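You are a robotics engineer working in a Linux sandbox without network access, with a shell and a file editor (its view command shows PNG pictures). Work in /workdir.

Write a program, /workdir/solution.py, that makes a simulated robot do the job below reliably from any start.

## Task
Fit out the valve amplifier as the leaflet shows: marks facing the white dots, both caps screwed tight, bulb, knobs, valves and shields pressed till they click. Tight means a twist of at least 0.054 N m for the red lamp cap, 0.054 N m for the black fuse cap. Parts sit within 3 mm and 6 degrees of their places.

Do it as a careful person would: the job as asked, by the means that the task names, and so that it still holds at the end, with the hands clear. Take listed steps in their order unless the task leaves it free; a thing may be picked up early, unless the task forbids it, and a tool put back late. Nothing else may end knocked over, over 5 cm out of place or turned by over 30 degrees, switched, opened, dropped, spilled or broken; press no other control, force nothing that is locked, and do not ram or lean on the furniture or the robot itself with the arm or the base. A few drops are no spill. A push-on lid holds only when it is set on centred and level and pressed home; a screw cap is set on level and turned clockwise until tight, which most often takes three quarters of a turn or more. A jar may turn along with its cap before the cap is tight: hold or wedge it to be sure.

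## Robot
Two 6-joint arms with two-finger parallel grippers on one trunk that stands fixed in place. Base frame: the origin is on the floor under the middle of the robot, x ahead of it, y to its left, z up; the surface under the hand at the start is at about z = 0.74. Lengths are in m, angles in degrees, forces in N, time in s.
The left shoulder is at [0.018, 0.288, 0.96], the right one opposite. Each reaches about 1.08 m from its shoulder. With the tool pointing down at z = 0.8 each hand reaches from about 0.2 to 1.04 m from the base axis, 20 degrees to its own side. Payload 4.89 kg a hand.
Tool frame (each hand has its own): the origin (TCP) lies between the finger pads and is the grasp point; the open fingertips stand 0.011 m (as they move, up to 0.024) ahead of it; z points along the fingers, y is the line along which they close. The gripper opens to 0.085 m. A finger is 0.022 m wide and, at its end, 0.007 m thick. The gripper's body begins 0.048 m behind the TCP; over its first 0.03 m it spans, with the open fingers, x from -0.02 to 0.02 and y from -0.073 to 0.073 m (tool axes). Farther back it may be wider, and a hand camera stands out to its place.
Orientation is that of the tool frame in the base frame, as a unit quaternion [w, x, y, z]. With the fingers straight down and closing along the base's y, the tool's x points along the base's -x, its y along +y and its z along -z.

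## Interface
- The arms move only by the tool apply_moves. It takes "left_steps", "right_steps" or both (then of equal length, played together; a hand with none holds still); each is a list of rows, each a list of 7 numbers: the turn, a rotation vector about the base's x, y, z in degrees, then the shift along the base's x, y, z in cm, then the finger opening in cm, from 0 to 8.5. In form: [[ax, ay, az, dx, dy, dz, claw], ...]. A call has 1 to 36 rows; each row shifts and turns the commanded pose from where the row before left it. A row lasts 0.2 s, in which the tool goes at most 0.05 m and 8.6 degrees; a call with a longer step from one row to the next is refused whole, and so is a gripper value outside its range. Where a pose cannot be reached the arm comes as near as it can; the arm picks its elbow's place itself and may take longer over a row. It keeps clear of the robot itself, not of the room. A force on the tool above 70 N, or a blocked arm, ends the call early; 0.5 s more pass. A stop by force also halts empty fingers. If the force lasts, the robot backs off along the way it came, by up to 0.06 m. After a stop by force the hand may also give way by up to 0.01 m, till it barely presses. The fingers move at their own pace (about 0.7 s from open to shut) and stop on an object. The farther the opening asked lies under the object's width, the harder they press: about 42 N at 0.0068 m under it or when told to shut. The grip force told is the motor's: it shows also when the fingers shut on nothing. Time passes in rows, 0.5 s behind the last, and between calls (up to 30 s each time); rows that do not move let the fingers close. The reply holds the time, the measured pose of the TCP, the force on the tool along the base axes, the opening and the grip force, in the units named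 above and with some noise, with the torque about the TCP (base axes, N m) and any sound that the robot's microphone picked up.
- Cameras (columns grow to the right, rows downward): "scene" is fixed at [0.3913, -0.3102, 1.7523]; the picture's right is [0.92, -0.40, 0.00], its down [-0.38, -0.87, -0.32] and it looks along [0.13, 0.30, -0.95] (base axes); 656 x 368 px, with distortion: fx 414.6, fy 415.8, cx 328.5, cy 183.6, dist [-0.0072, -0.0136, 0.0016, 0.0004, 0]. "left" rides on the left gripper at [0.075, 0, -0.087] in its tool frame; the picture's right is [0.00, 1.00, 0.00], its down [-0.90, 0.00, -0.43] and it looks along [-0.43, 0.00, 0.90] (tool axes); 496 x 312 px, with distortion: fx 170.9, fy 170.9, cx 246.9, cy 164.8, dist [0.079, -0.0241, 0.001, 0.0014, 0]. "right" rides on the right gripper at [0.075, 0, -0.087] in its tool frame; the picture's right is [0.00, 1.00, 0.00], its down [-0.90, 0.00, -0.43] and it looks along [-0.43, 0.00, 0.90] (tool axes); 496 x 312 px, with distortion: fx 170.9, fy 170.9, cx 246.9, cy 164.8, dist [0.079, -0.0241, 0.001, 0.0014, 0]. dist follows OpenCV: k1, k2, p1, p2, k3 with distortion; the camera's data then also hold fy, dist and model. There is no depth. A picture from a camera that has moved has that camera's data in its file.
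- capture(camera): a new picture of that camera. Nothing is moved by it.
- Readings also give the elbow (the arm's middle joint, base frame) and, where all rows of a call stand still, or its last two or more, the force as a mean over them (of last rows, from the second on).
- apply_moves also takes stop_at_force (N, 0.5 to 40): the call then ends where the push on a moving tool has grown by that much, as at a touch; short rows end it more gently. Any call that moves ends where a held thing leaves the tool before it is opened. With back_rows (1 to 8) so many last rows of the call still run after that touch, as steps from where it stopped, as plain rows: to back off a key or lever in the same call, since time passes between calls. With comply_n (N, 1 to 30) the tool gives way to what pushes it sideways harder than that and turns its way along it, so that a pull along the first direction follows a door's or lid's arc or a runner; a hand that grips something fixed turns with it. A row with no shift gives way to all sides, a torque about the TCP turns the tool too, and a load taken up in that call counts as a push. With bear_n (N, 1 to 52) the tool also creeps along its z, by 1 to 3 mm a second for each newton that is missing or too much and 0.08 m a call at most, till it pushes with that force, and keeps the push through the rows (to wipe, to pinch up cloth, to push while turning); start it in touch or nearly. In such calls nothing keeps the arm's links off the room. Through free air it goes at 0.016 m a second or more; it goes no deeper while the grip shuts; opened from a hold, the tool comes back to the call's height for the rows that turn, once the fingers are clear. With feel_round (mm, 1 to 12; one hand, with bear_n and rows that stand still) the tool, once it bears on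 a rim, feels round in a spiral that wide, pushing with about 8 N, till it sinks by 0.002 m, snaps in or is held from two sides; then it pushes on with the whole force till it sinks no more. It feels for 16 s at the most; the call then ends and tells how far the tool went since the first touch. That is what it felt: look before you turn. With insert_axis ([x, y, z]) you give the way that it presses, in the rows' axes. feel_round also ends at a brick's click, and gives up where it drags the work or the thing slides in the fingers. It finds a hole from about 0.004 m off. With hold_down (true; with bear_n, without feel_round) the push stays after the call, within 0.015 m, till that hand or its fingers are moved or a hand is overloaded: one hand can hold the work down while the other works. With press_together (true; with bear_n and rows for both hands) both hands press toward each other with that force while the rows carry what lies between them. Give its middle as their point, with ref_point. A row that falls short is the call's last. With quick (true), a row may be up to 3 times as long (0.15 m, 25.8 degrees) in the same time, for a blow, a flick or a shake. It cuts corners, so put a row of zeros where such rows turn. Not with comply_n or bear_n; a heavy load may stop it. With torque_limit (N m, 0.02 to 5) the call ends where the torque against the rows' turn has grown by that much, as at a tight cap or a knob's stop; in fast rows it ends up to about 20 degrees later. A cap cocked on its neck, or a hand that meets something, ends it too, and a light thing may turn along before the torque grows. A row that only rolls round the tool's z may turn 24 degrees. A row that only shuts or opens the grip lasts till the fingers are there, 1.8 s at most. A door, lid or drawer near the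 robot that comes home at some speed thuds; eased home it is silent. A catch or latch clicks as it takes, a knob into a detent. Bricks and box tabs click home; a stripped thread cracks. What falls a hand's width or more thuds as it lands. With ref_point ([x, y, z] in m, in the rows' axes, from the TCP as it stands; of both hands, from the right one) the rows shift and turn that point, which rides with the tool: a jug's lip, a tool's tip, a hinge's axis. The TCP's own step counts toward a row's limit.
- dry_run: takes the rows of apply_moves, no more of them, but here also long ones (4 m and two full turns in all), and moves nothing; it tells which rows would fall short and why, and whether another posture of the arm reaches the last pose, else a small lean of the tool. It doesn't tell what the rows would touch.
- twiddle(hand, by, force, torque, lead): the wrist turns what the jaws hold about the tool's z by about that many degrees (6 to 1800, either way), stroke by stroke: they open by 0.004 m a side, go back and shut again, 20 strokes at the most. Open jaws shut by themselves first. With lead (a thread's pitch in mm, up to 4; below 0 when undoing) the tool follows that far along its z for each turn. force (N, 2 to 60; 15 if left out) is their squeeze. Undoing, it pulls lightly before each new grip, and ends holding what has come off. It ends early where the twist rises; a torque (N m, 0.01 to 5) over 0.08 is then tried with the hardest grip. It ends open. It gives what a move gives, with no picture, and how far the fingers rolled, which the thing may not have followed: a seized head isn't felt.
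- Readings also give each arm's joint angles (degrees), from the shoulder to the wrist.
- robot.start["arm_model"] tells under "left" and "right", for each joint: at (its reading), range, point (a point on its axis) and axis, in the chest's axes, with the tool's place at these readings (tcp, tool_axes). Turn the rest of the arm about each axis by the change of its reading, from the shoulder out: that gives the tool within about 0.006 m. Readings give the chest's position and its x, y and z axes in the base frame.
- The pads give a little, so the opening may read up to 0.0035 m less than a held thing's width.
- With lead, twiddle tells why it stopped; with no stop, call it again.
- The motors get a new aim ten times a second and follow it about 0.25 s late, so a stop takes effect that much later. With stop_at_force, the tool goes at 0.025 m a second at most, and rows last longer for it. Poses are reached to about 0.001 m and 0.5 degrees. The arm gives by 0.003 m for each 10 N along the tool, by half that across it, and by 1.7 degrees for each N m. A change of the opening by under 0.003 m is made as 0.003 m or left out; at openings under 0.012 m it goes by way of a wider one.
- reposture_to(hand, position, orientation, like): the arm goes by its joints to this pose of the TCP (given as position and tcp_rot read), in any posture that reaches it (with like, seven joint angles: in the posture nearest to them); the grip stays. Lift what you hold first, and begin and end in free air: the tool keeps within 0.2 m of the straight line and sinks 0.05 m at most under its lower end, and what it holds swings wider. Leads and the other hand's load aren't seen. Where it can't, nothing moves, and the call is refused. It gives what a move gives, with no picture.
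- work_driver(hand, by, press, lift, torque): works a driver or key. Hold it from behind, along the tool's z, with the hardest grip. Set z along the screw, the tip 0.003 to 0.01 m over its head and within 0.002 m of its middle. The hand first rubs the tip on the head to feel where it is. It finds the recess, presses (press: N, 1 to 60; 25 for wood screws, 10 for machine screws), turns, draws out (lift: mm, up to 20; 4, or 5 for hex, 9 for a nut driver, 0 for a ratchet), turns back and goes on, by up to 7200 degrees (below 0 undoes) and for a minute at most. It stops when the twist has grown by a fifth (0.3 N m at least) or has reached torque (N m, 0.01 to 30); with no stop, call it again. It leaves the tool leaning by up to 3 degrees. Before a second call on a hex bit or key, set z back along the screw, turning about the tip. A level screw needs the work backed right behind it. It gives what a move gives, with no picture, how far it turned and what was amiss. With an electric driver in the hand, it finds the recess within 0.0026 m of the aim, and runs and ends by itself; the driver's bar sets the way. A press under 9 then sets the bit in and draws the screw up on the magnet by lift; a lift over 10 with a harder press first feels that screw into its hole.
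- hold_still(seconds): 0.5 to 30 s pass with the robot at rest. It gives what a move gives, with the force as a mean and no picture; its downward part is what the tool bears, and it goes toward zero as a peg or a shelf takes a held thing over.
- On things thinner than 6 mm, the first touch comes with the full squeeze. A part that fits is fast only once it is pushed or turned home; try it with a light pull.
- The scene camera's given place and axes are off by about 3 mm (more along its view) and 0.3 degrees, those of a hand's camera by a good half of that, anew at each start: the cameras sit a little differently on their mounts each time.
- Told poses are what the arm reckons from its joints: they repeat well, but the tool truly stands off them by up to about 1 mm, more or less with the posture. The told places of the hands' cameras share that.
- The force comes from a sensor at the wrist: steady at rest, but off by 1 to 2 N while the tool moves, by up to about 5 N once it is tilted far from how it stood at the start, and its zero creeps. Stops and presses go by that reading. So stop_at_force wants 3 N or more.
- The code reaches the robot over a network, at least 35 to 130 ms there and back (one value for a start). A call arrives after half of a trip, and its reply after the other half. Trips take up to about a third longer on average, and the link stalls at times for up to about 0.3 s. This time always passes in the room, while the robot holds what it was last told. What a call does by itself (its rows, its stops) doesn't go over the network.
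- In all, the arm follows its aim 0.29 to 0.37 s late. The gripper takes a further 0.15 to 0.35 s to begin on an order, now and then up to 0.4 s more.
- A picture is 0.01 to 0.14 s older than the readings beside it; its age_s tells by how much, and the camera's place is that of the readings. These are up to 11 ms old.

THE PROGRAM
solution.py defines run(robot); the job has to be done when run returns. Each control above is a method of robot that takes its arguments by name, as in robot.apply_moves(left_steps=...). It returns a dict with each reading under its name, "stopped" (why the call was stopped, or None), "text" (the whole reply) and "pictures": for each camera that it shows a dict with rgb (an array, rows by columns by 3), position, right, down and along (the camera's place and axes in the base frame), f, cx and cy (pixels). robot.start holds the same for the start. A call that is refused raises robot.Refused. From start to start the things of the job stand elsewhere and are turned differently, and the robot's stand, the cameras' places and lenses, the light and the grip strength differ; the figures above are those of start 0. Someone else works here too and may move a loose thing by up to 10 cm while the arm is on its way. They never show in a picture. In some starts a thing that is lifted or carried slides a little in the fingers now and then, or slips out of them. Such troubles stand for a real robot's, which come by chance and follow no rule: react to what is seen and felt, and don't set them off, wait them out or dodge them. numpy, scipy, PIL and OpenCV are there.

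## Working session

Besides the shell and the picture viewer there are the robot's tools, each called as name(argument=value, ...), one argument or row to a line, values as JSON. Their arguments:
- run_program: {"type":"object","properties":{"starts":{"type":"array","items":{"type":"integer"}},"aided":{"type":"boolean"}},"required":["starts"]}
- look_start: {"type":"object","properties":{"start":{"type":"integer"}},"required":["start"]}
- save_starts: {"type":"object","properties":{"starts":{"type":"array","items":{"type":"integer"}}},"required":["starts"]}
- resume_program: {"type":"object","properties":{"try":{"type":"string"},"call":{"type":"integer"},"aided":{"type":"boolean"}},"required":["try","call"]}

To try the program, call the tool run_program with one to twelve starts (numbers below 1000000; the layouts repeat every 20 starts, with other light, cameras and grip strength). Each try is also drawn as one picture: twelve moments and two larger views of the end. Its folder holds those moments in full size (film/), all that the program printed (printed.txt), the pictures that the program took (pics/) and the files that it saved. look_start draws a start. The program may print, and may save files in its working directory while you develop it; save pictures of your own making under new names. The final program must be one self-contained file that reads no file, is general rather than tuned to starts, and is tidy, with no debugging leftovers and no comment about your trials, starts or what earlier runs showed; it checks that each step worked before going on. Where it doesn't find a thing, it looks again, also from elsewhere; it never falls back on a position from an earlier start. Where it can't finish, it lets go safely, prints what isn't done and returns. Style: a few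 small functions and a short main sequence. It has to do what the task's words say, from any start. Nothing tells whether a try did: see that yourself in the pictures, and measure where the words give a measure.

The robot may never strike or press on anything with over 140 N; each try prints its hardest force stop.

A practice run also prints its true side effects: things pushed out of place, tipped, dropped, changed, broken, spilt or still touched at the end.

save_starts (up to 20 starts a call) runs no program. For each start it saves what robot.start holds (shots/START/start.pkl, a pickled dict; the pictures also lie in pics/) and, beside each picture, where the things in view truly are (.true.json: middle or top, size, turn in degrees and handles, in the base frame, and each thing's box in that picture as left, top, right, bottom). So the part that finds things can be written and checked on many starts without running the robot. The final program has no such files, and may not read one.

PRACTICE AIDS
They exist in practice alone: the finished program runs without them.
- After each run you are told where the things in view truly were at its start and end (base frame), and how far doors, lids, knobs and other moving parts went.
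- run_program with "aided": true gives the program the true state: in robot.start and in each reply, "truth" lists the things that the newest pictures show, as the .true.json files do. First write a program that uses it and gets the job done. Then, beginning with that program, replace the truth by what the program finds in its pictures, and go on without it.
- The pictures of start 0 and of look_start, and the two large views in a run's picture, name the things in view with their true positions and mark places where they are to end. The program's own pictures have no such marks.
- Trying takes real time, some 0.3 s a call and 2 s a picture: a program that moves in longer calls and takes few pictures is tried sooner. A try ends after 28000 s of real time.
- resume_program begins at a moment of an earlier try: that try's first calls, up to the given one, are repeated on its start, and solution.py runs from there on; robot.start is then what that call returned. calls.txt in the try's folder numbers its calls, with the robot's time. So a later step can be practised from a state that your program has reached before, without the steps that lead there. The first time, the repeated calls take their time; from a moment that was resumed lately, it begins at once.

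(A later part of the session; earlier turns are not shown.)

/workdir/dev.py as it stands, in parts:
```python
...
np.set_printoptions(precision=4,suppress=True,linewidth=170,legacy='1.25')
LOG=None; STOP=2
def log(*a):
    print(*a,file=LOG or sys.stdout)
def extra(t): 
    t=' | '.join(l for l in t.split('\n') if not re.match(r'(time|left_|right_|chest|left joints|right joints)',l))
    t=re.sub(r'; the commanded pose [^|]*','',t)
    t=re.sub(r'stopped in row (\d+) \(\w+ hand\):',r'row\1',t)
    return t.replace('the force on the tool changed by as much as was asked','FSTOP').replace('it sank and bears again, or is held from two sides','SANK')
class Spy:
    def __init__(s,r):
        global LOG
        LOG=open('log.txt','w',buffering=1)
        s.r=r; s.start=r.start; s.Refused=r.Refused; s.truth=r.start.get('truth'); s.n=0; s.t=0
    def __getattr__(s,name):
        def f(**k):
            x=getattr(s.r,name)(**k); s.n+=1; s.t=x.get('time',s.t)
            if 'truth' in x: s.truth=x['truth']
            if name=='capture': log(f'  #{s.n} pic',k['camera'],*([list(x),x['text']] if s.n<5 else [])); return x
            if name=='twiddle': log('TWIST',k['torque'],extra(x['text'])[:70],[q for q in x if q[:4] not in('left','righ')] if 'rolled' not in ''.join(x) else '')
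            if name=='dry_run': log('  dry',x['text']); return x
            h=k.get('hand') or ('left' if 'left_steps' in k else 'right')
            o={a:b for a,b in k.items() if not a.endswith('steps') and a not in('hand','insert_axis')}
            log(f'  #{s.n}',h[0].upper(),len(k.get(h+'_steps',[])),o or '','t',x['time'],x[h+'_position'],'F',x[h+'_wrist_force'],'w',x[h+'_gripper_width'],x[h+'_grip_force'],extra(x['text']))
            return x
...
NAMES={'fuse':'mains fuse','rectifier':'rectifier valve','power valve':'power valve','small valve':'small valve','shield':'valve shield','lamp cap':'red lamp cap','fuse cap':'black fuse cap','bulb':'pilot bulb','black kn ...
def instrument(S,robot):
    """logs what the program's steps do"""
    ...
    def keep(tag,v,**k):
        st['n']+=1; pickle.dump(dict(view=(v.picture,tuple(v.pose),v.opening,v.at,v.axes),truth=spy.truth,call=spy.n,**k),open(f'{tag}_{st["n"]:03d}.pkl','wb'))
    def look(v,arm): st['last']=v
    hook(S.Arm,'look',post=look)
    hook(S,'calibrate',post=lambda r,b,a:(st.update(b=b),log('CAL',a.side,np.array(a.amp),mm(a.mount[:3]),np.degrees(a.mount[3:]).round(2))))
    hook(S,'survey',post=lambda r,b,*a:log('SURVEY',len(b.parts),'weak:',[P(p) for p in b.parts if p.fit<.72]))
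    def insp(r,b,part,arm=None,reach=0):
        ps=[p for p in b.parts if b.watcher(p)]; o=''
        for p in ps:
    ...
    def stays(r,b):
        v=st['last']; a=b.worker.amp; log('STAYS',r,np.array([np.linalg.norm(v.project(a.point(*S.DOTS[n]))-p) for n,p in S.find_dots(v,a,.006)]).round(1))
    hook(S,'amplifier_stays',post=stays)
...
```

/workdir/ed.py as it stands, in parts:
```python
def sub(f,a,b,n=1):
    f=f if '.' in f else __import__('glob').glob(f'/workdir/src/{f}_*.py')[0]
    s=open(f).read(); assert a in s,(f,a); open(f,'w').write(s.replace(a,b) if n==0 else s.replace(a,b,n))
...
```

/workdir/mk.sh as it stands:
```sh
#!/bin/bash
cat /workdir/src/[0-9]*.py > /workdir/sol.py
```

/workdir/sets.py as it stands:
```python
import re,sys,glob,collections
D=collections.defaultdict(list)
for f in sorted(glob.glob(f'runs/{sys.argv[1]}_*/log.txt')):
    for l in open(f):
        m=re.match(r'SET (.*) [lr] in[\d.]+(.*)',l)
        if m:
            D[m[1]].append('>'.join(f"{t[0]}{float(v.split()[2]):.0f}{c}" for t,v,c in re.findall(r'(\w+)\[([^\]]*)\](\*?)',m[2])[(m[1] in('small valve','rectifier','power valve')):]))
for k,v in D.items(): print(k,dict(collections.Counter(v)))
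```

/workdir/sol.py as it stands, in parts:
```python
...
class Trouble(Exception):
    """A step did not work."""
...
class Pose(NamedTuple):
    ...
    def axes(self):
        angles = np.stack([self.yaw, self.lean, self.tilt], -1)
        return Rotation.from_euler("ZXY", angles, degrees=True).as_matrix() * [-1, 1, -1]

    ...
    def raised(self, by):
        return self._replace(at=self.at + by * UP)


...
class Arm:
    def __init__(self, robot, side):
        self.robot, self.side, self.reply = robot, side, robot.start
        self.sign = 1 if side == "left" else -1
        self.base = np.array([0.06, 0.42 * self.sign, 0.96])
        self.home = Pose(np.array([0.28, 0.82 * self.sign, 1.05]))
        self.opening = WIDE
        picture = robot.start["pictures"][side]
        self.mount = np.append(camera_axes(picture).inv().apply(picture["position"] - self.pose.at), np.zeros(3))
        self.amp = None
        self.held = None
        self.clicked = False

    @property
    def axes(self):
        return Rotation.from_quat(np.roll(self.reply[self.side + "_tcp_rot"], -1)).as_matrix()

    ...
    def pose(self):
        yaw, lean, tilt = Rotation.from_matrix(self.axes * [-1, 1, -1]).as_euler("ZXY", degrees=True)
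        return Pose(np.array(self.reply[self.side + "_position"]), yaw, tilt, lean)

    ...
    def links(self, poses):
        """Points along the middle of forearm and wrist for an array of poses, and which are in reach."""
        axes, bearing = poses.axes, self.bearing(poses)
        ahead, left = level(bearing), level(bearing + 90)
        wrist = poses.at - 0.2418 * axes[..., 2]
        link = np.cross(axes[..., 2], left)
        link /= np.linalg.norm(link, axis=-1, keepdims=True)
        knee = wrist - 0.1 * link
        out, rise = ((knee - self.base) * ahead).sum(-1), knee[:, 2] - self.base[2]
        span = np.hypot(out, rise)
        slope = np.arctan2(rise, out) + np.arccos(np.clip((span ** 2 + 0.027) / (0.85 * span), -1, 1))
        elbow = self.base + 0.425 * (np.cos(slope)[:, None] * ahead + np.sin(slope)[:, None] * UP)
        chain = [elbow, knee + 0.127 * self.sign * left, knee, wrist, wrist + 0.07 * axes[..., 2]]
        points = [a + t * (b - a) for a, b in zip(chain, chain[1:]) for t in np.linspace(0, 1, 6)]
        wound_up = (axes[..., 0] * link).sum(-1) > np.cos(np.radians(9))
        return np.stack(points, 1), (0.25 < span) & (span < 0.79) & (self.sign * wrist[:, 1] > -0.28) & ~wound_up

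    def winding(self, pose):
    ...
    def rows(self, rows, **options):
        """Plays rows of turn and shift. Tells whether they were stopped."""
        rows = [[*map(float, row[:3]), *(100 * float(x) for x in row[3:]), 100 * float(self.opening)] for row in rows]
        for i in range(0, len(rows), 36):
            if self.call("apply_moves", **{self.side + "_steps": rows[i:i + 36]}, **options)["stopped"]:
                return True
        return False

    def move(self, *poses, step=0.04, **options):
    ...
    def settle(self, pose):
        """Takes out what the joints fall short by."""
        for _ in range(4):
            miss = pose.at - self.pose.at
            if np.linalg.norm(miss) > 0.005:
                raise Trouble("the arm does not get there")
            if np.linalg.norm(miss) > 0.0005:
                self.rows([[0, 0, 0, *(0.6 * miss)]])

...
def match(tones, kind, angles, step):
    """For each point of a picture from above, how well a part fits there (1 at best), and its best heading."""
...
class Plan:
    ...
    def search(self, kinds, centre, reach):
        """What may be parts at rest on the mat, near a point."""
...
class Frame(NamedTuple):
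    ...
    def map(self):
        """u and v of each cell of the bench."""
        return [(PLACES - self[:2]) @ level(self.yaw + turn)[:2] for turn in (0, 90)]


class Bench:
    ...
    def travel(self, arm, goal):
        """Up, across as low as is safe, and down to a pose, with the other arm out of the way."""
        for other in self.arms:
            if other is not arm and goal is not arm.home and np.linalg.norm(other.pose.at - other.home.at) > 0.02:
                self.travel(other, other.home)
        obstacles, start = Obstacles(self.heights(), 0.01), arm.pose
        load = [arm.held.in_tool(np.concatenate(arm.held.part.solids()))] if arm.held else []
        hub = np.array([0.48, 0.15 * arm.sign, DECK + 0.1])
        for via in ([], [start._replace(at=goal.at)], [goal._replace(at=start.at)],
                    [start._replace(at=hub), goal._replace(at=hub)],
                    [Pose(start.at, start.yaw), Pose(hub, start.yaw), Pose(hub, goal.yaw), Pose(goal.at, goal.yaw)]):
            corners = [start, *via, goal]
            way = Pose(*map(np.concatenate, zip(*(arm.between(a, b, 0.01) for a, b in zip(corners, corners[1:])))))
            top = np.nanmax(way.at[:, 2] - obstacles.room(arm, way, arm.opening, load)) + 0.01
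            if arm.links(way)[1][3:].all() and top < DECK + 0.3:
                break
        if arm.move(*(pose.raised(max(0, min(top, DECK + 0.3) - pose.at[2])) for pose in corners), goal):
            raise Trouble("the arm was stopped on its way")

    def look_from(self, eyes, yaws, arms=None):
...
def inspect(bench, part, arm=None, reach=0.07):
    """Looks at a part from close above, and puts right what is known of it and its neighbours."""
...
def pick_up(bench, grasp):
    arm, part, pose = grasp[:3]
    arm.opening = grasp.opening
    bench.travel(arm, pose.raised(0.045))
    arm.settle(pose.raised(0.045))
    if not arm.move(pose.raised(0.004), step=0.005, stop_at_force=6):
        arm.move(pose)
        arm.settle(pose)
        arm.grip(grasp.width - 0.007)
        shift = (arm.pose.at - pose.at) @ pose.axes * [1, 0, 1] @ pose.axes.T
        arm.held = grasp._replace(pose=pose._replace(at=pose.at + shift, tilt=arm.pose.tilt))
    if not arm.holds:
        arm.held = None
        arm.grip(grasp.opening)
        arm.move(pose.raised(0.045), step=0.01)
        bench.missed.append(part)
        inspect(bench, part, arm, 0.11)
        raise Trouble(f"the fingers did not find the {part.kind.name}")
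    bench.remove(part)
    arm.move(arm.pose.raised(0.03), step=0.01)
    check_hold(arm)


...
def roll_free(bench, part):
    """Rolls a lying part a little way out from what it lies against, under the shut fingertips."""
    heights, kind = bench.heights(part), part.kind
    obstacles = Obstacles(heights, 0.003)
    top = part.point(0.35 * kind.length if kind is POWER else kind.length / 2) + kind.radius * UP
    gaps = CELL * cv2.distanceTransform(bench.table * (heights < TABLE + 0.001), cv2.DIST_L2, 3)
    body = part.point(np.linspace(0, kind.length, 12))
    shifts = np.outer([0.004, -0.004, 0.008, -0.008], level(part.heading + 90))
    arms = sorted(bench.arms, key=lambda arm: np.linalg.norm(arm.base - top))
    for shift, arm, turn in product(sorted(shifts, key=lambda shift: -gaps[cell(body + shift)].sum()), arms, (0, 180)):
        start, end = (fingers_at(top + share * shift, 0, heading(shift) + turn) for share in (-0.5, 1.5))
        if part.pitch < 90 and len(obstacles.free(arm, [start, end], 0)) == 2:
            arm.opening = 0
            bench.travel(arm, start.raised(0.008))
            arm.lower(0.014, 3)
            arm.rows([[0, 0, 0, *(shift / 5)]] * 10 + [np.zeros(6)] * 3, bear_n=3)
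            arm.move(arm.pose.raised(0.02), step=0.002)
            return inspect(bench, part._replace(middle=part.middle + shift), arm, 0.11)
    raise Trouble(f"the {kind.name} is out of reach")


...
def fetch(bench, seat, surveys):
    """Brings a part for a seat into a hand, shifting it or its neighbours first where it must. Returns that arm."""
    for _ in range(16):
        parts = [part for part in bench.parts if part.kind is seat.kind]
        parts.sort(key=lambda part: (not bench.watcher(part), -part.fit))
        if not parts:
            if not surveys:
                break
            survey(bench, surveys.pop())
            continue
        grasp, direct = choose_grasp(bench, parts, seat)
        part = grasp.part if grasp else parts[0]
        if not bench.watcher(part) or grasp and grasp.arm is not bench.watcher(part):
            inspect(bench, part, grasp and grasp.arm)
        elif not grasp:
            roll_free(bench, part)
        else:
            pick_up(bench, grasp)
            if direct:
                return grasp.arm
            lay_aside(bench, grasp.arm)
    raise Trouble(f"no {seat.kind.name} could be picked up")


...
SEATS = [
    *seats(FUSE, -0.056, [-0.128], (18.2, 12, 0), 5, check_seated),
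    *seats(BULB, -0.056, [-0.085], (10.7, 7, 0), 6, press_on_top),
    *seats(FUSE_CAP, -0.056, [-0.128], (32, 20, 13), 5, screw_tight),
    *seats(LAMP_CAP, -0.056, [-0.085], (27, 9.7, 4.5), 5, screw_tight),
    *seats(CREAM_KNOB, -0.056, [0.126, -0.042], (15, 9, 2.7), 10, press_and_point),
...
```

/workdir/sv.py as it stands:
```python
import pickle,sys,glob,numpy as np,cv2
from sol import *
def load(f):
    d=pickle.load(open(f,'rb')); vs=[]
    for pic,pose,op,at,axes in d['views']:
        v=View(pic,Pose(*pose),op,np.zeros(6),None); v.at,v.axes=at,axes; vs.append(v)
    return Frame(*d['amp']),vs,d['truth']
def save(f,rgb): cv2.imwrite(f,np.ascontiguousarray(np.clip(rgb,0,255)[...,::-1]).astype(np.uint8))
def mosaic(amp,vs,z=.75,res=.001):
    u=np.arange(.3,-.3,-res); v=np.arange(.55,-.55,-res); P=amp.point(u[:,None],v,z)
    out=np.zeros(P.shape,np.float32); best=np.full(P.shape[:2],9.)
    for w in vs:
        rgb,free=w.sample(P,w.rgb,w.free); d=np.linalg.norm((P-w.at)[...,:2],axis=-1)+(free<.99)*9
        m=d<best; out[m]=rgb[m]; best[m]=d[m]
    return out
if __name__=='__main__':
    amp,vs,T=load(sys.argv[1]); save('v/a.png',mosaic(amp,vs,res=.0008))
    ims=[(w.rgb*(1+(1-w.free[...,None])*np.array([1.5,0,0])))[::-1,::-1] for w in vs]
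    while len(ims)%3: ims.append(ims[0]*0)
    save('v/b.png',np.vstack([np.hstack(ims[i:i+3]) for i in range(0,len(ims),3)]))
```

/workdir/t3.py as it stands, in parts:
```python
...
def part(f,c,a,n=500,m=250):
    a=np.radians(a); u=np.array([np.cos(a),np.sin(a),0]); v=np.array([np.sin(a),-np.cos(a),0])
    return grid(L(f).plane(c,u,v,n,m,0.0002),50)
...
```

```bash
cd /workdir && grep -v '^  #' runs/021_start30/log.txt | sed -n '1,/FIT 12/p' | grep -E 'SURVEY|INSPECT|SAYS|LAY|ROLL' | cut -c1-260; cat ins.py | head -40
```

```text
INSPECT 1 fuse [ 0.69  -0.366] h0 fit0.65 wood -> fuse [ 0.689 -0.365] h0 fit0.95 wood err[-0.9 -0.2] yaw-112.0
SURVEY 18 weak: []
INSPECT 2 bulb [ 0.845 -0.354] h27 fit0.91 -> bulb [ 0.845 -0.353] h25 fit0.91 err[-0.1  0.5] yaw-77.0
LAY bulb
INSPECT 3 bulb [ 0.53  -0.046] h180 fit0.91 -> bulb [ 0.53  -0.046] h177 fit0.91 err[-0.2  0.1] yaw78.0
INSPECT 4 fuse cap [ 0.856 -0.25 ] h95 fit0.81 -> fuse cap [ 0.857 -0.251] h95 fit0.85
LAY fuse cap
INSPECT 5 fuse cap [ 0.532 -0.04 ] h180 fit0.85 -> fuse cap [ 0.533 -0.04 ] h179 fit0.88
SAYS Trouble: the fuse cap is the wrong way round call 163
LAY fuse cap
INSPECT 6 fuse cap [0.53  0.008] h-90 fit0.88 -> fuse cap [0.53  0.008] h-89 fit0.89
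INSPECT 7 lamp cap [ 0.576 -0.28 ] h125 fit0.93 -> lamp cap [ 0.576 -0.279] h123 fit0.94 err[-0.7  0.2] yaw-146.0
INSPECT 8 lamp cap [ 0.576 -0.279] h123 fit0.94 -> 
SAYS Trouble: the fingers did not find the lamp cap call 229
INSPECT 9 lamp cap [ 0.603 -0.366] h41 fit0.90 -> lamp cap [ 0.61  -0.366] h127 fit0.95 err[-0.2 -0.5] yaw-142.0
INSPECT 10 cream knob [ 0.528 -0.391] h351 fit0.84 -> cream knob [ 0.53 -0.39] h-180 fit0.86 err[-0.5  0.8] yaw91.0 markerr -1
INSPECT 12 cream knob [ 0.842 -0.094] h351 fit0.78 -> cream knob [ 0.841 -0.097] h-82 fit0.86 err[-1.4 -0.8] yaw-173.0 markerr 1
INSPECT 14 black knob [ 0.566 -0.102] h351 fit0.87 -> black knob [ 0.568 -0.105] h-21 fit0.89 err[-0.5 -0. ] yaw-111.0 markerr 0
INSPECT 16 black knob [ 0.568 -0.219] h351 fit0.82 -> black knob [ 0.567 -0.216] h-130 fit0.90 err[-0.4 -0.5] yaw140.0 markerr -0
INSPECT 18 black knob [ 0.832 -0.153] h351 fit0.76 -> black knob [ 0.832 -0.152] h73 fit0.92 err[-0.5 -0.5] yaw-18.0 markerr 1
INSPECT 20 small valve [0.614 0.246] h207 fit0.82 -> small valve [0.613 0.247] h-153 fit0.85 err[-0.2 -0.5] yaw117.0
LAY small valve
INSPECT 21 small valve [ 0.54 -0.06] h-135 fit0.85 -> small valve [ 0.54 -0.06] h-135 fit0.86 err[-0.3  0.1] yaw135.0
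INSPECT 22 small valve [0.659 0.227] h171 fit0.73 -> small valve [0.656 0.228] h-7 fit0.78 err[-1.3 -3.4] yaw-6.0
LAY small valve
INSPECT 23 small valve [ 0.54 -0.06] h135 fit0.78 -> small valve [ 0.545 -0.055] h135 fit0.87 err[0.6 1. ] yaw46.0
INSPECT 24 small valve [0.474 0.061] h73 fit0.76 -> small valve [0.474 0.061] h77 fit0.74 err[0.3 0.5] yaw70.0
LAY small valve
INSPECT 25 small valve [ 0.54 -0.06] h180 fit0.74 -> small valve [ 0.54 -0.05] h-179 fit0.88 err[-0.8  0.1] yaw90.0
from sv import *
K={k.kind.name:k.kind for k in SEATS}
def lv(f):
    d=pickle.load(open(f,'rb')); pic,pose,op,at,axes=d['view']
    v=View(pic,Pose(*pose),op,np.zeros(6),None); v.at,v.axes=at,axes; d['v']=v
    d['parts']=[Part(K[p[0]],*p[1:]) for p in d.get('parts',[])]; return d
def crop(v,p,res=.0004,m=.012):
    a=np.arange(-p.kind.length/2-m,p.kind.length/2+m,res); c=np.arange(-p.kind.radius-.006,p.kind.radius+.006,res)
    P=p.middle+a[None,:,None]*level(p.heading)+c[:,None,None]*level(p.heading+90)
    im=cv2.remap(v.rgb,v.project(P).astype(np.float32),None,cv2.INTER_CUBIC); return (im*110/np.median(im[[0,1,-2,-1]])).clip(0,255)
def sheet(ims,cols,f='v/a.png'):
    h,w=max(i.shape[0] for i in ims),max(i.shape[1] for i in ims)
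    ims=[np.pad(i,((0,h+2-i.shape[0]),(0,w+2-i.shape[1]),(0,0))) for i in ims]
    while len(ims)%cols: ims.append(ims[0]*0)
    save(f,np.vstack([np.hstack(ims[i:i+cols]) for i in range(0,len(ims),cols)]))
if __name__=='__main__':
    ims=[]
    for f in sorted(glob.glob(sys.argv[1]+'/insp*.pkl')):
        d=lv(f)
        for p in d['parts']:
            if p.kind.name in sys.argv[2].split(','):
                im=np.ascontiguousarray(crop(d['v'],p)); cv2.putText(im,f.split('start')[1].replace('/insp_',':')[:-4]+f' h{p.heading:.0f}',(2,10),0,.35,(255,255,0),1); ims.append(im)
    sheet(ims[:int(sys.argv[4]) if len(sys.argv)>4 else 99],int(sys.argv[3]))
```

View /workdir/runs/021_start30/film.png

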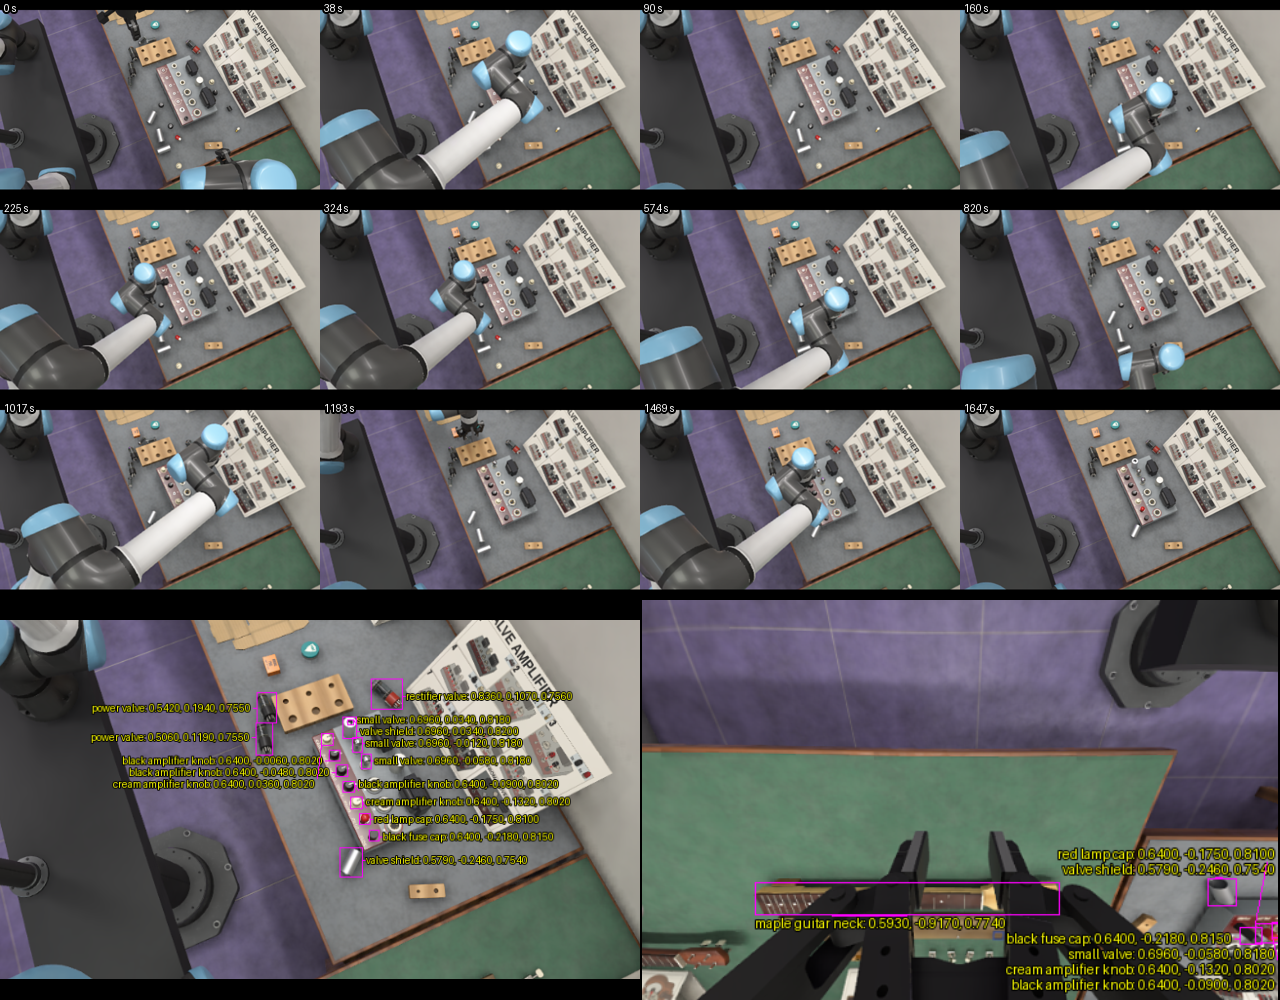

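```bash
cd /workdir
cat > slips.py <<'E'
import glob,re,sys,numpy as np
n=0
for f in sorted(glob.glob('runs/0*_start*/log.txt')):
    if int(f[5:8])<int(sys.argv[1]): continue
    L=open(f).read().split('\n'); picks=sum(l.startswith('HELD') or l.startswith('PICK') and 0 for l in L); n+=1
    ev=[]
    for i,l in enumerate(L):
        if 'left the tool' in l or 'thud' in l:
            j=max([k for k in range(i) if L[k].startswith('PICK')],default=None)
            if j is None or any(e[0]==j for e in ev): continue
            ev.append((j,i))
    print(f[5:-8],'picks',picks,'slips',len(ev))
    for j,i in ev:
        print('    ',L[j][:100]); 
        for k in range(max(j,i-2),i+1): print('        ',re.sub(r'F \[.*?\] ','',L[k])[:150])
E
python3 slips.py 15 | grep -v 'slips 0'; python3 slips.py 15 | grep -c picks
```

```text
015_start3 picks 16 slips 1
     PICK left fuse cap [0.753 0.203] h167 fit0.59 yaw257 tilt0 open37.0
         LAY fuse cap
           #222 L 15  t 562.2 [0.4885, 0.0141, 0.7777] w 0.0325 36.0 
           #223 L 20 {'stop_at_force': 3} t 565.7 [0.4885, 0.0142, 0.7654] w 0.0325 36.2 heard: thud, thud | row15 FSTOP
015_start8 picks 28 slips 3
     PICK right fuse [ 0.681 -0.178] h0 fit0.95 wood yaw22 tilt0 open21.2
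           #62 R 4  t 155.2 [0.6813, -0.1783, 0.8195] w 0.0065 35.3 
         HELD fuse 6.5 [-0.4  0.  44.4]
           #63 R 10  t 157.2 [0.6473, -0.1193, 0.8688] w 0.0 29.6 row5 the held thing left the tool
     PICK right shield [0.496 0.103] h-179 fit0.91 yaw-179 tilt45 open42.6
           #607 R 1  t 1555.6 [0.4745, 0.1025, 0.7646] w 0.0426 0.0 
           #608 R 2  t 1558.1 [0.4745, 0.1026, 0.7647] w 0.0289 35.6 
           #609 R 4  t 1560.0 [0.4744, 0.1027, 0.7946] w 0.0209 0.2 row4 the held thing left the tool
     PICK right power valve [0.467 0.384] h-145 fit0.77 yaw-145 tilt45 open46.0
           #752 R 1  t 1883.8 [0.4435, 0.368, 0.7653] w 0.0464 0.1 
           #753 R 2  t 1886.3 [0.4435, 0.3681, 0.7653] w 0.0293 35.6 
           #754 R 4  t 1888.1 [0.4434, 0.3679, 0.7953] w 0.0179 0.1 row4 the held thing left the tool
020_start2 picks 27 slips 1
     PICK left small valve [0.586 0.266] h-27 fit0.81 yaw153 tilt25 open28.8
         HELD small valve 20.8 [-12.9   0.   18.9]
         LAY small valve
           #374 L 33  t 969.7 [0.5174, 0.1385, 0.8557] w 0.0124 0.2 row15 the held thing left the tool
020_start28 picks 27 slips 1
     PICK right bulb [ 0.769 -0.007] h-61 fit0.94 yaw29 tilt14 open35.0
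           #86 R 1  t 194.0 [0.7778, -0.0019, 0.7671] w 0.0348 0.0 
           #87 R 1  t 194.9 [0.7783, -0.0027, 0.7668] w 0.0348 0.2 
           #88 R 2  t 197.6 [0.7788, -0.0018, 0.771] w 0.0204 0.1 row2 the held thing left the tool
020_start9 picks 30 slips 2
     PICK right shield [ 0.74  -0.183] h93 fit0.88 yaw273 tilt7 open42.6
           #547 R 1  t 1325.7 [0.7423, -0.1862, 0.7704] w 0.0425 0.1 
           #548 R 2  t 1327.7 [0.7423, -0.1861, 0.7704] w 0.0288 21.3 
           #549 R 4  t 1329.1 [0.7422, -0.1862, 0.8] w 0.0216 0.5 row4 the held thing left the tool
     PICK right shield [ 0.435 -0.106] h91 fit0.90 yaw91 tilt38 open42.6
           #597 R 4  t 1430.2 [0.4339, -0.0832, 0.7963] w 0.0288 28.0 
         HELD shield 28.8 [34.4 -0.  41.3]
           #598 R 25  t 1431.4 [0.4336, -0.0833, 0.8896] w 0.0202 0.1 row4 the held thing left the tool
021_start30 picks 21 slips 1
     PICK right shield [ 0.504 -0.234] h81 fit0.89 yaw81 tilt45 open42.6
           #564 R 4  t 1404.6 [0.6857, 0.0339, 0.9255] w 0.0291 31.5 
         LAY shield
           #565 R 23  t 1409.9 [0.5205, -0.0664, 0.8422] w 0.0211 0.0 heard: thud | row23 the held thing left the tool
27
```

```bash
cd /workdir && grep -h 'SAYS' runs/021_start*/log.txt | sed 's/ call.*//' | sort | uniq -c; grep -H 'STAYS False' runs/021_start*/log.txt | cut -c1-120; grep -B3 -A3 'does not go in' runs/021_start3[24]/log.txt | grep -v '  #' | cut -c1-330; python3 sets.py 021 2>&1 | tail -30
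```

```text
      1 SAYS Not done: power valve, power valve
      1 SAYS Not done: shield, shield, rectifier, power valve, power valve
     10 SAYS The amplifier is fitted out.
     16 SAYS Trouble: the arm does not get there
      1 SAYS Trouble: the arm was stopped on its way
      1 SAYS Trouble: the fingers did not find the black knob
      1 SAYS Trouble: the fingers did not find the lamp cap
      6 SAYS Trouble: the fuse cap is the wrong way round
      1 SAYS Trouble: the lamp cap does not go in
      1 SAYS Trouble: the shield does not go in
     16 SAYS Trouble: the shield is out of reach
     23 SAYS Trouble: the shield is the wrong way round
runs/021_start32/log.txt-SET lamp cap r in5.2 touch[-0.1 -0.3 12.4]T(-1,0,23,172) bear5[-0.2 -0.2 12.4]T(-1,0,23,172) feel5[ 2.6 -0.  12.2]T(1,0,23,179) feel5[ 7.7  0.8 10. ]T(8,1,21,164)
runs/021_start32/log.txt:SAYS Trouble: the lamp cap does not go in call 197
runs/021_start32/log.txt-LAY lamp cap
--
runs/021_start34/log.txt-SET shield r in4.5 touch[0.3 0.1 4.8]T(0,0,1,0) bear6[0.1 0.  4.8]T(0,0,1,0) feel6[0.6 0.7 5.1]T(0,1,1,1) feel6[ 2.8 -0.6  4.8]T(1,-1,1,3)
runs/021_start34/log.txt:SAYS Trouble: the shield does not go in call 578
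runs/021_start34/log.txt-LAY shield
fuse {'f-0>b-0': 3, 't-1>b-1': 3, 't-0>b-0': 3, 't0>b0': 1, 't17>b8': 1, 't17>b13>f-0': 1}
bulb {'t0>b0': 2, 't1>b1': 3, 't2>b1': 1, 't2>b2': 1, 't8>b4': 1, 't10>b4': 1, 't1>b0': 1, 't8>b0': 1, 't10>b8>f-0': 1}
fuse cap {'t18': 6, 't2>b2': 1, 't3>b3': 8, 't4>b4': 3}
lamp cap {'t3>b3': 3, 't4>b4': 9, 't12>b12>f12>f10': 1}
cream knob {'t1>b1': 12, 't10>b1': 4, 't10>b2': 1, 't12>b2': 1, 't11>b6': 1, 't11>b11>f-0*': 1, 't7>b1': 1, 't2>b2': 1, 't2>b1': 1, 't8>b1': 1}
black knob {'t1>b1': 27, 't10>b1': 5, 't2>b1': 2, 't9>b1': 2}
small valve {'t6>b-0*': 3, 't6>b2': 4, 't6>b3': 7, 't7>b2': 2, 't5>b-1*': 2, 't7>b-0*': 2, 't8>b3': 1, 't7>b3': 6, 't7>b-1*': 3, 't6>b-1*': 5, 't6>b4': 1}
shield {'t2>b2': 2, 't51': 7, 'f-2>b-2': 10, 't0>b0': 3, 't54': 4, 'f-1>b-1': 6, 't50': 3, 't1>b1': 3, 'f-2>b-3': 1, 't53': 3, 't52': 5, 'f-0>b-0': 1, 't5>b5>f5>f5': 1, 't2>b-1': 1, 't8>b4': 1, 't-0>b-0': 3, 't-0>b-2': 1, 't5>b1': 1, 't56': 1, 't3>b3': 1}
rectifier {'t10>b6': 5, 't10>b7': 2, 't11>b7': 2, 't11>b4': 1, 't11>b6': 1}
power valve {'t11>b6': 2, 't10>b7': 2, 't10>b6': 11, 't10>b5': 1, 't11>b7': 1, 't9>b6': 2, 't12>b12>f6': 1}
```

```bash
cd /workdir && for s in 32 34; do grep -v '^  #' runs/021_start$s/log.txt | grep -B5 -A6 'does not go in' | cut -c1-330; echo; done; grep -h STAYS runs/021_start*/log.txt | python3 -c "
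import sys,numpy as np,re
v=[np.array(l.split('[')[1].rstrip(']\n').split(),float) for l in sys.stdin]
print(len(v),np.bincount([len(x) for x in v]),np.percentile([np.percentile(x,70) for x in v if len(x)],[50,90,99,100]))"
```

```text
STAYS True [0.3 0.4 0.3 0.3 0.4 0.3 0.4 0.4]
INSPECT 5 lamp cap [ 0.699 -0.263] h77 fit0.93 -> lamp cap [ 0.701 -0.253] h-99 fit0.91 err[ 1.6 10.2] yaw172.0
PICK right lamp cap [ 0.701 -0.253] h-99 fit0.91 yaw-99 tilt38 open36.0
HELD lamp cap 22.1 [15.1 -0.  31.4]
SET lamp cap r in5.2 touch[-0.1 -0.3 12.4]T(-1,0,23,172) bear5[-0.2 -0.2 12.4]T(-1,0,23,172) feel5[ 2.6 -0.  12.2]T(1,0,23,179) feel5[ 7.7  0.8 10. ]T(8,1,21,164)
SAYS Trouble: the lamp cap does not go in call 197
LAY lamp cap
INSPECT 6 lamp cap [0.424 0.16 ] h180 fit0.91 -> 
STAYS True [0.1 0.2 0.2 0.2 0.3 0.3 0.5 0.5]
INSPECT 7 lamp cap [0.412 0.161] h359 fit0.93 -> lamp cap [0.412 0.161] h1 fit0.93 err[-0.8 -0. ] yaw90.0
PICK left lamp cap [0.412 0.161] h1 fit0.93 yaw1 tilt0 open36.0
HELD lamp cap 22.5 [14.1 -0.  13.4]

STAYS True [0.2 0.1 0.1 0.1 0.2 0.2 0.2 0.2]
INSPECT 27 shield [ 0.797 -0.307] h163 fit0.85 -> shield [ 0.794 -0.305] h163 fit0.86 err[-2.   2.7] yaw84.0
PICK right shield [ 0.794 -0.305] h163 fit0.86 yaw163 tilt38 open42.6
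HELD shield 29.3 [34.7 -0.  41.5]
SET shield r in4.5 touch[0.3 0.1 4.8]T(0,0,1,0) bear6[0.1 0.  4.8]T(0,0,1,0) feel6[0.6 0.7 5.1]T(0,1,1,1) feel6[ 2.8 -0.6  4.8]T(1,-1,1,3)
SAYS Trouble: the shield does not go in call 578
LAY shield
INSPECT 28 shield [0.488 0.01 ] h180 fit0.86 -> 
STAYS True [0.2 0.3 0.3 0.3 0.1 0.3 0.2 0.2]
INSPECT 29 shield [0.496 0.019] h1 fit0.90 -> shield [0.495 0.018] h-179 fit0.88 err[ 3.5 -0.6] yaw90.0
PICK left shield [0.495 0.018] h-179 fit0.88 yaw-179 tilt38 open42.6
HELD shield 28.9 [34.  -0.  41.6]

305 [  0   0   0   0   0   0   0  13 292] [0.29   0.4    0.5996 0.89  ]
```

```bash
cd /workdir && grep -h '^PICK' runs/02[01]_start*/log.txt | python3 -c "
import sys,re,collections,numpy as np
d=collections.defaultdict(list)
for l in sys.stdin:
    m=re.match(r'PICK \w+ (.*?) \[.*fit([\d.]+)',l); d[m[1]].append(float(m[2]))
for k,v in d.items(): print(k,len(v),np.sort(v)[:10],np.median(v))"; grep -h SURVEY runs/02[01]_start*/log.txt | cut -c1-200; grep -h '^INSPECT' runs/02[01]_start*/log.txt | python3 -c "
import sys,re,collections,numpy as np
d=collections.defaultdict(list)
for l in sys.stdin:
    m=re.search(r'-> (.*?) \[.*?err\[(.*?)\]',l)
    if m: d[m[1]].append(np.hypot(*map(float,m[2].split())))
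for k,v in d.items(): print(k,len(v),np.sort(v)[::-1][:8].round(1),np.median(v).round(1))"
```

```text
fuse 20 [0.95 0.95 0.95 0.95 0.95 0.95 0.95 0.95 0.95 0.95] 0.95
bulb 32 [0.81 0.91 0.91 0.91 0.91 0.91 0.91 0.92 0.92 0.92] 0.92
fuse cap 39 [0.84 0.85 0.86 0.86 0.86 0.87 0.88 0.88 0.88 0.88] 0.89
lamp cap 30 [0.91 0.93 0.93 0.93 0.93 0.93 0.94 0.94 0.94 0.94] 0.94
cream knob 41 [0.82 0.85 0.86 0.86 0.86 0.87 0.88 0.88 0.88 0.88] 0.89
black knob 61 [0.86 0.87 0.88 0.88 0.88 0.88 0.88 0.89 0.89 0.89] 0.91
small valve 104 [0.73 0.74 0.74 0.78 0.78 0.78 0.8  0.81 0.81 0.81] 0.86
shield 135 [0.78 0.81 0.82 0.83 0.84 0.84 0.84 0.84 0.85 0.86] 0.89
rectifier 31 [0.88 0.89 0.9  0.91 0.91 0.91 0.91 0.91 0.91 0.91] 0.91
power valve 69 [0.73 0.75 0.75 0.76 0.76 0.76 0.76 0.77 0.78 0.78] 0.83
SURVEY 18 weak: ['power valve [0.761 0.262] h91 fit0.71']
SURVEY 17 weak: []
SURVEY 7 weak: []
SURVEY 18 weak: ['power valve [0.712 0.467] h323 fit0.71']
SURVEY 18 weak: []
SURVEY 18 weak: ['power valve [0.377 0.061] h301 fit0.65']
SURVEY 18 weak: []
SURVEY 3 weak: []
SURVEY 18 weak: ['cream knob [ 0.541 -0.126] h351 fit0.71', 'power valve [0.712 0.467] h325 fit0.71']
SURVEY 16 weak: ['power valve [0.712 0.468] h325 fit0.71']
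SURVEY 18 weak: []
SURVEY 18 weak: []
SURVEY 18 weak: []
SURVEY 18 weak: ['cream knob [0.369 0.273] h351 fit0.71']
SURVEY 18 weak: []
SURVEY 18 weak: []
SURVEY 18 weak: []
SURVEY 18 weak: ['black knob [0.524 0.336] h351 fit0.72', 'small valve [0.725 0.333] h13 fit0.72']
SURVEY 18 weak: []
SURVEY 18 weak: []
SURVEY 18 weak: []
SURVEY 18 weak: ['black knob [ 0.471 -0.074] h351 fit0.71']
SURVEY 18 weak: []
fuse 24 [1.1 1.1 1.1 1.  1.  1.  0.9 0.9] 0.8
bulb 32 [1.3 1.3 1.2 1.1 1.  1.  1.  0.9] 0.7
fuse cap 5 [1.7 1.2 1.1 0.5 0.4] 1.1
lamp cap 31 [10.3  1.7  1.1  1.1  1.   1.   1.   0.9] 0.8
cream knob 42 [2.3 2.1 1.9 1.8 1.7 1.6 1.5 1.5] 1.1
black knob 62 [1.8 1.6 1.6 1.6 1.6 1.5 1.4 1. ] 0.7
small valve 113 [3.9 3.6 3.5 3.4 2.3 2.1 2.1 2. ] 0.8
shield 146 [4.1 3.9 3.7 3.7 3.6 3.6 3.6 3.6] 2.0
rectifier 33 [6.1 6.1 5.9 5.6 5.4 5.3 5.3 5.2] 4.7
power valve 59 [3.7 3.6 3.4 3.4 3.1 2.9 2.8 2.6] 2.1
```

```bash
cd /workdir && cat ed.py && cp -r src src_ctx6 && python3 - <<'E'
from ed import *
sub('1','''        self.amp = None
        self.held = None
''','''        self.amp = None
        self.barred = [(self.base * [1, -1, 1], 0.36)]
        self.held = None
''')
sub('1','''        return np.stack(points, 1), (0.25 < span) & (span < 0.79) & (self.sign * wrist[:, 1] > -0.28) & ~wound_up
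''','''        barred = np.any([np.linalg.norm(wrist - centre, axis=-1) < radius for centre, radius in self.barred], 0)
        return np.stack(points, 1), (0.25 < span) & (span < 0.79) & (self.sign * wrist[:, 1] > -0.28) & ~wound_up & ~barred
''')
sub('1','''        """Takes out what the joints fall short by."""
        for _ in range(4):
            miss = pose.at - self.pose.at
            if np.linalg.norm(miss) > 0.005:
''','''        """Takes out what the joints fall short by. Where that is much, the wrist keeps away from then on."""
        for _ in range(4):
            miss = pose.at - self.pose.at
            if np.linalg.norm(miss) > 0.005:
                self.barred.append((pose.at - 0.2418 * pose.axes[:, 2], 0.04))
''')
sub('3','''        if arm.move(*(pose.raised(max(0, min(top, DECK + 0.3) - pose.at[2])) for pose in corners), goal):
            raise Trouble("the arm was stopped on its way")
''','''        corners = [pose.raised(max(0, min(top, DECK + 0.3) - pose.at[2])) for pose in corners]
        if arm.move(*corners, goal, step=0.02 if arm.held else 0.04):
            raise Trouble(f"the arm was stopped on its way: {arm.reply['stopped']}")
''')
sub('5','''    raise Trouble(f"the {kind.name} is out of reach")
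''','''    bench.missed.append(part)
    inspect(bench, part)
    raise Trouble(f"the {kind.name} is out of reach")
''')
sub('5','''        parts = [part for part in bench.parts if part.kind is seat.kind]
''','''        parts = [part for part in bench.parts if part.kind is seat.kind and part.fit > (0.7 if surveys else 0.6)]
''')
E
grep -n "part.fit > " src/*.py
```

```text
def sub(f,a,b,n=1):
    f=f if '.' in f else __import__('glob').glob(f'/workdir/src/{f}_*.py')[0]
    s=open(f).read(); assert a in s,(f,a); open(f,'w').write(s.replace(a,b) if n==0 else s.replace(a,b,n))
def put(f,name,text):
    """replace a top-level def/class (or method if name starts with spaces)"""
    import re
    f=f if '.' in f else __import__('glob').glob(f'/workdir/src/{f}_*.py')[0]
    s=open(f).read(); ind=' '*(len(name)-len(name.lstrip())); name=name.strip()
    m=re.search(rf'^{ind}(def|class) {name}\b.*\n(?:(?:{ind} .*)?\n)*',s+'\n',re.M); assert m,name
    body=m.group(0); tail=len(body)-len(body.rstrip('\n'))
    s=(s+'\n')[:m.start()]+(text.strip('\n')+'\n'*tail if text.strip() else '')+(s+'\n')[m.end():]
    open(f,'w').write(s.rstrip('\n')+'\n')
src/4_find.py:175:    bench.candidates = [part for part in bench.candidates if not part.in_wood or part.fit > 0.7]
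src/5_hands.py:193:        parts = [part for part in bench.parts if part.kind is seat.kind and part.fit > (0.7 if surveys else 0.6)]
```

```bash
cd /workdir && python3 - <<'E'
from ed import *
sub('dev.py','''LOG=None; STOP=2''','''LOG=None; STOP=2; DROP=0; RNG=np.random.default_rng()''')
sub('dev.py','''            x=getattr(s.r,name)(**k); s.n+=1;''','''            if name=='apply_moves' and s.drop:
                key=[a for a in k if a.endswith('steps')][0]; rows=[list(r) for r in k[key]]; s.drop=False
                j=int(RNG.integers(1,len(rows)+1)); rows=rows[:j+3]+[[0]*6+rows[-1][6:]]*max(0,j+3-len(rows)); w=rows[-1][6]
                for r in rows[j-1:]: r[6]=w+1.2
                y=s.r.apply_moves(**{key:rows}); s.n+=1
                x=s.r.apply_moves(**{key:[[0]*6+[w]]*2}); x={**x,'stopped':'test drop'}; s.watch=3
                log('DROP',s.what,f'row {j}/{len(k[key])}',y[key[:-5]+'position'],extra(y['text']),extra(x['text']))
            else: x=getattr(s.r,name)(**k)
            if name=='capture' and s.watch and x.get('truth'):
                s.watch-=1; log('LANDED',[(t['centre'].round(3).tolist(),t['tilt']) for t in map(lambda t:{**t,'centre':np.array(t['centre'])},x['truth']) if t['name']==NAMES[s.what]])
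            s.n+=1;''')
sub('dev.py','s.n=0; s.t=0','s.n=0; s.t=0; s.drop=False; s.watch=0')
sub('dev.py','''    def look(v,arm): st['last']=v''','''    def look(v,arm): st['last']=v
    mv=S.Arm.move
    def move(a,*p,**k):
        if len(p)>1 and a.held and RNG.random()<DROP and not st.get('dropped')==id(st.get('seat')): spy.drop=True; spy.what=a.held.part.kind.name; st['dropped']=id(st.get('seat'))
        return mv(a,*p,**k)
    S.Arm.move=move''')
sub('dev.py','''log('STAYS',r,''','''keep('deck',v,amp=tuple(a),side=v.arm.side,loaded=[S.SEATS.index(x) for x in b.loaded]); log('STAYS',st['n'],r,''')
E
./mk.sh; cat > solution.py <<'E'
import sys; sys.path.insert(0,'/workdir')
import dev, sol
dev.DROP=.5; dev.STOP=9
def run(robot):
    sol.run(dev.instrument(sol,robot))
E
python3 -c "import sol,dev"
```

```text
(no output)
```

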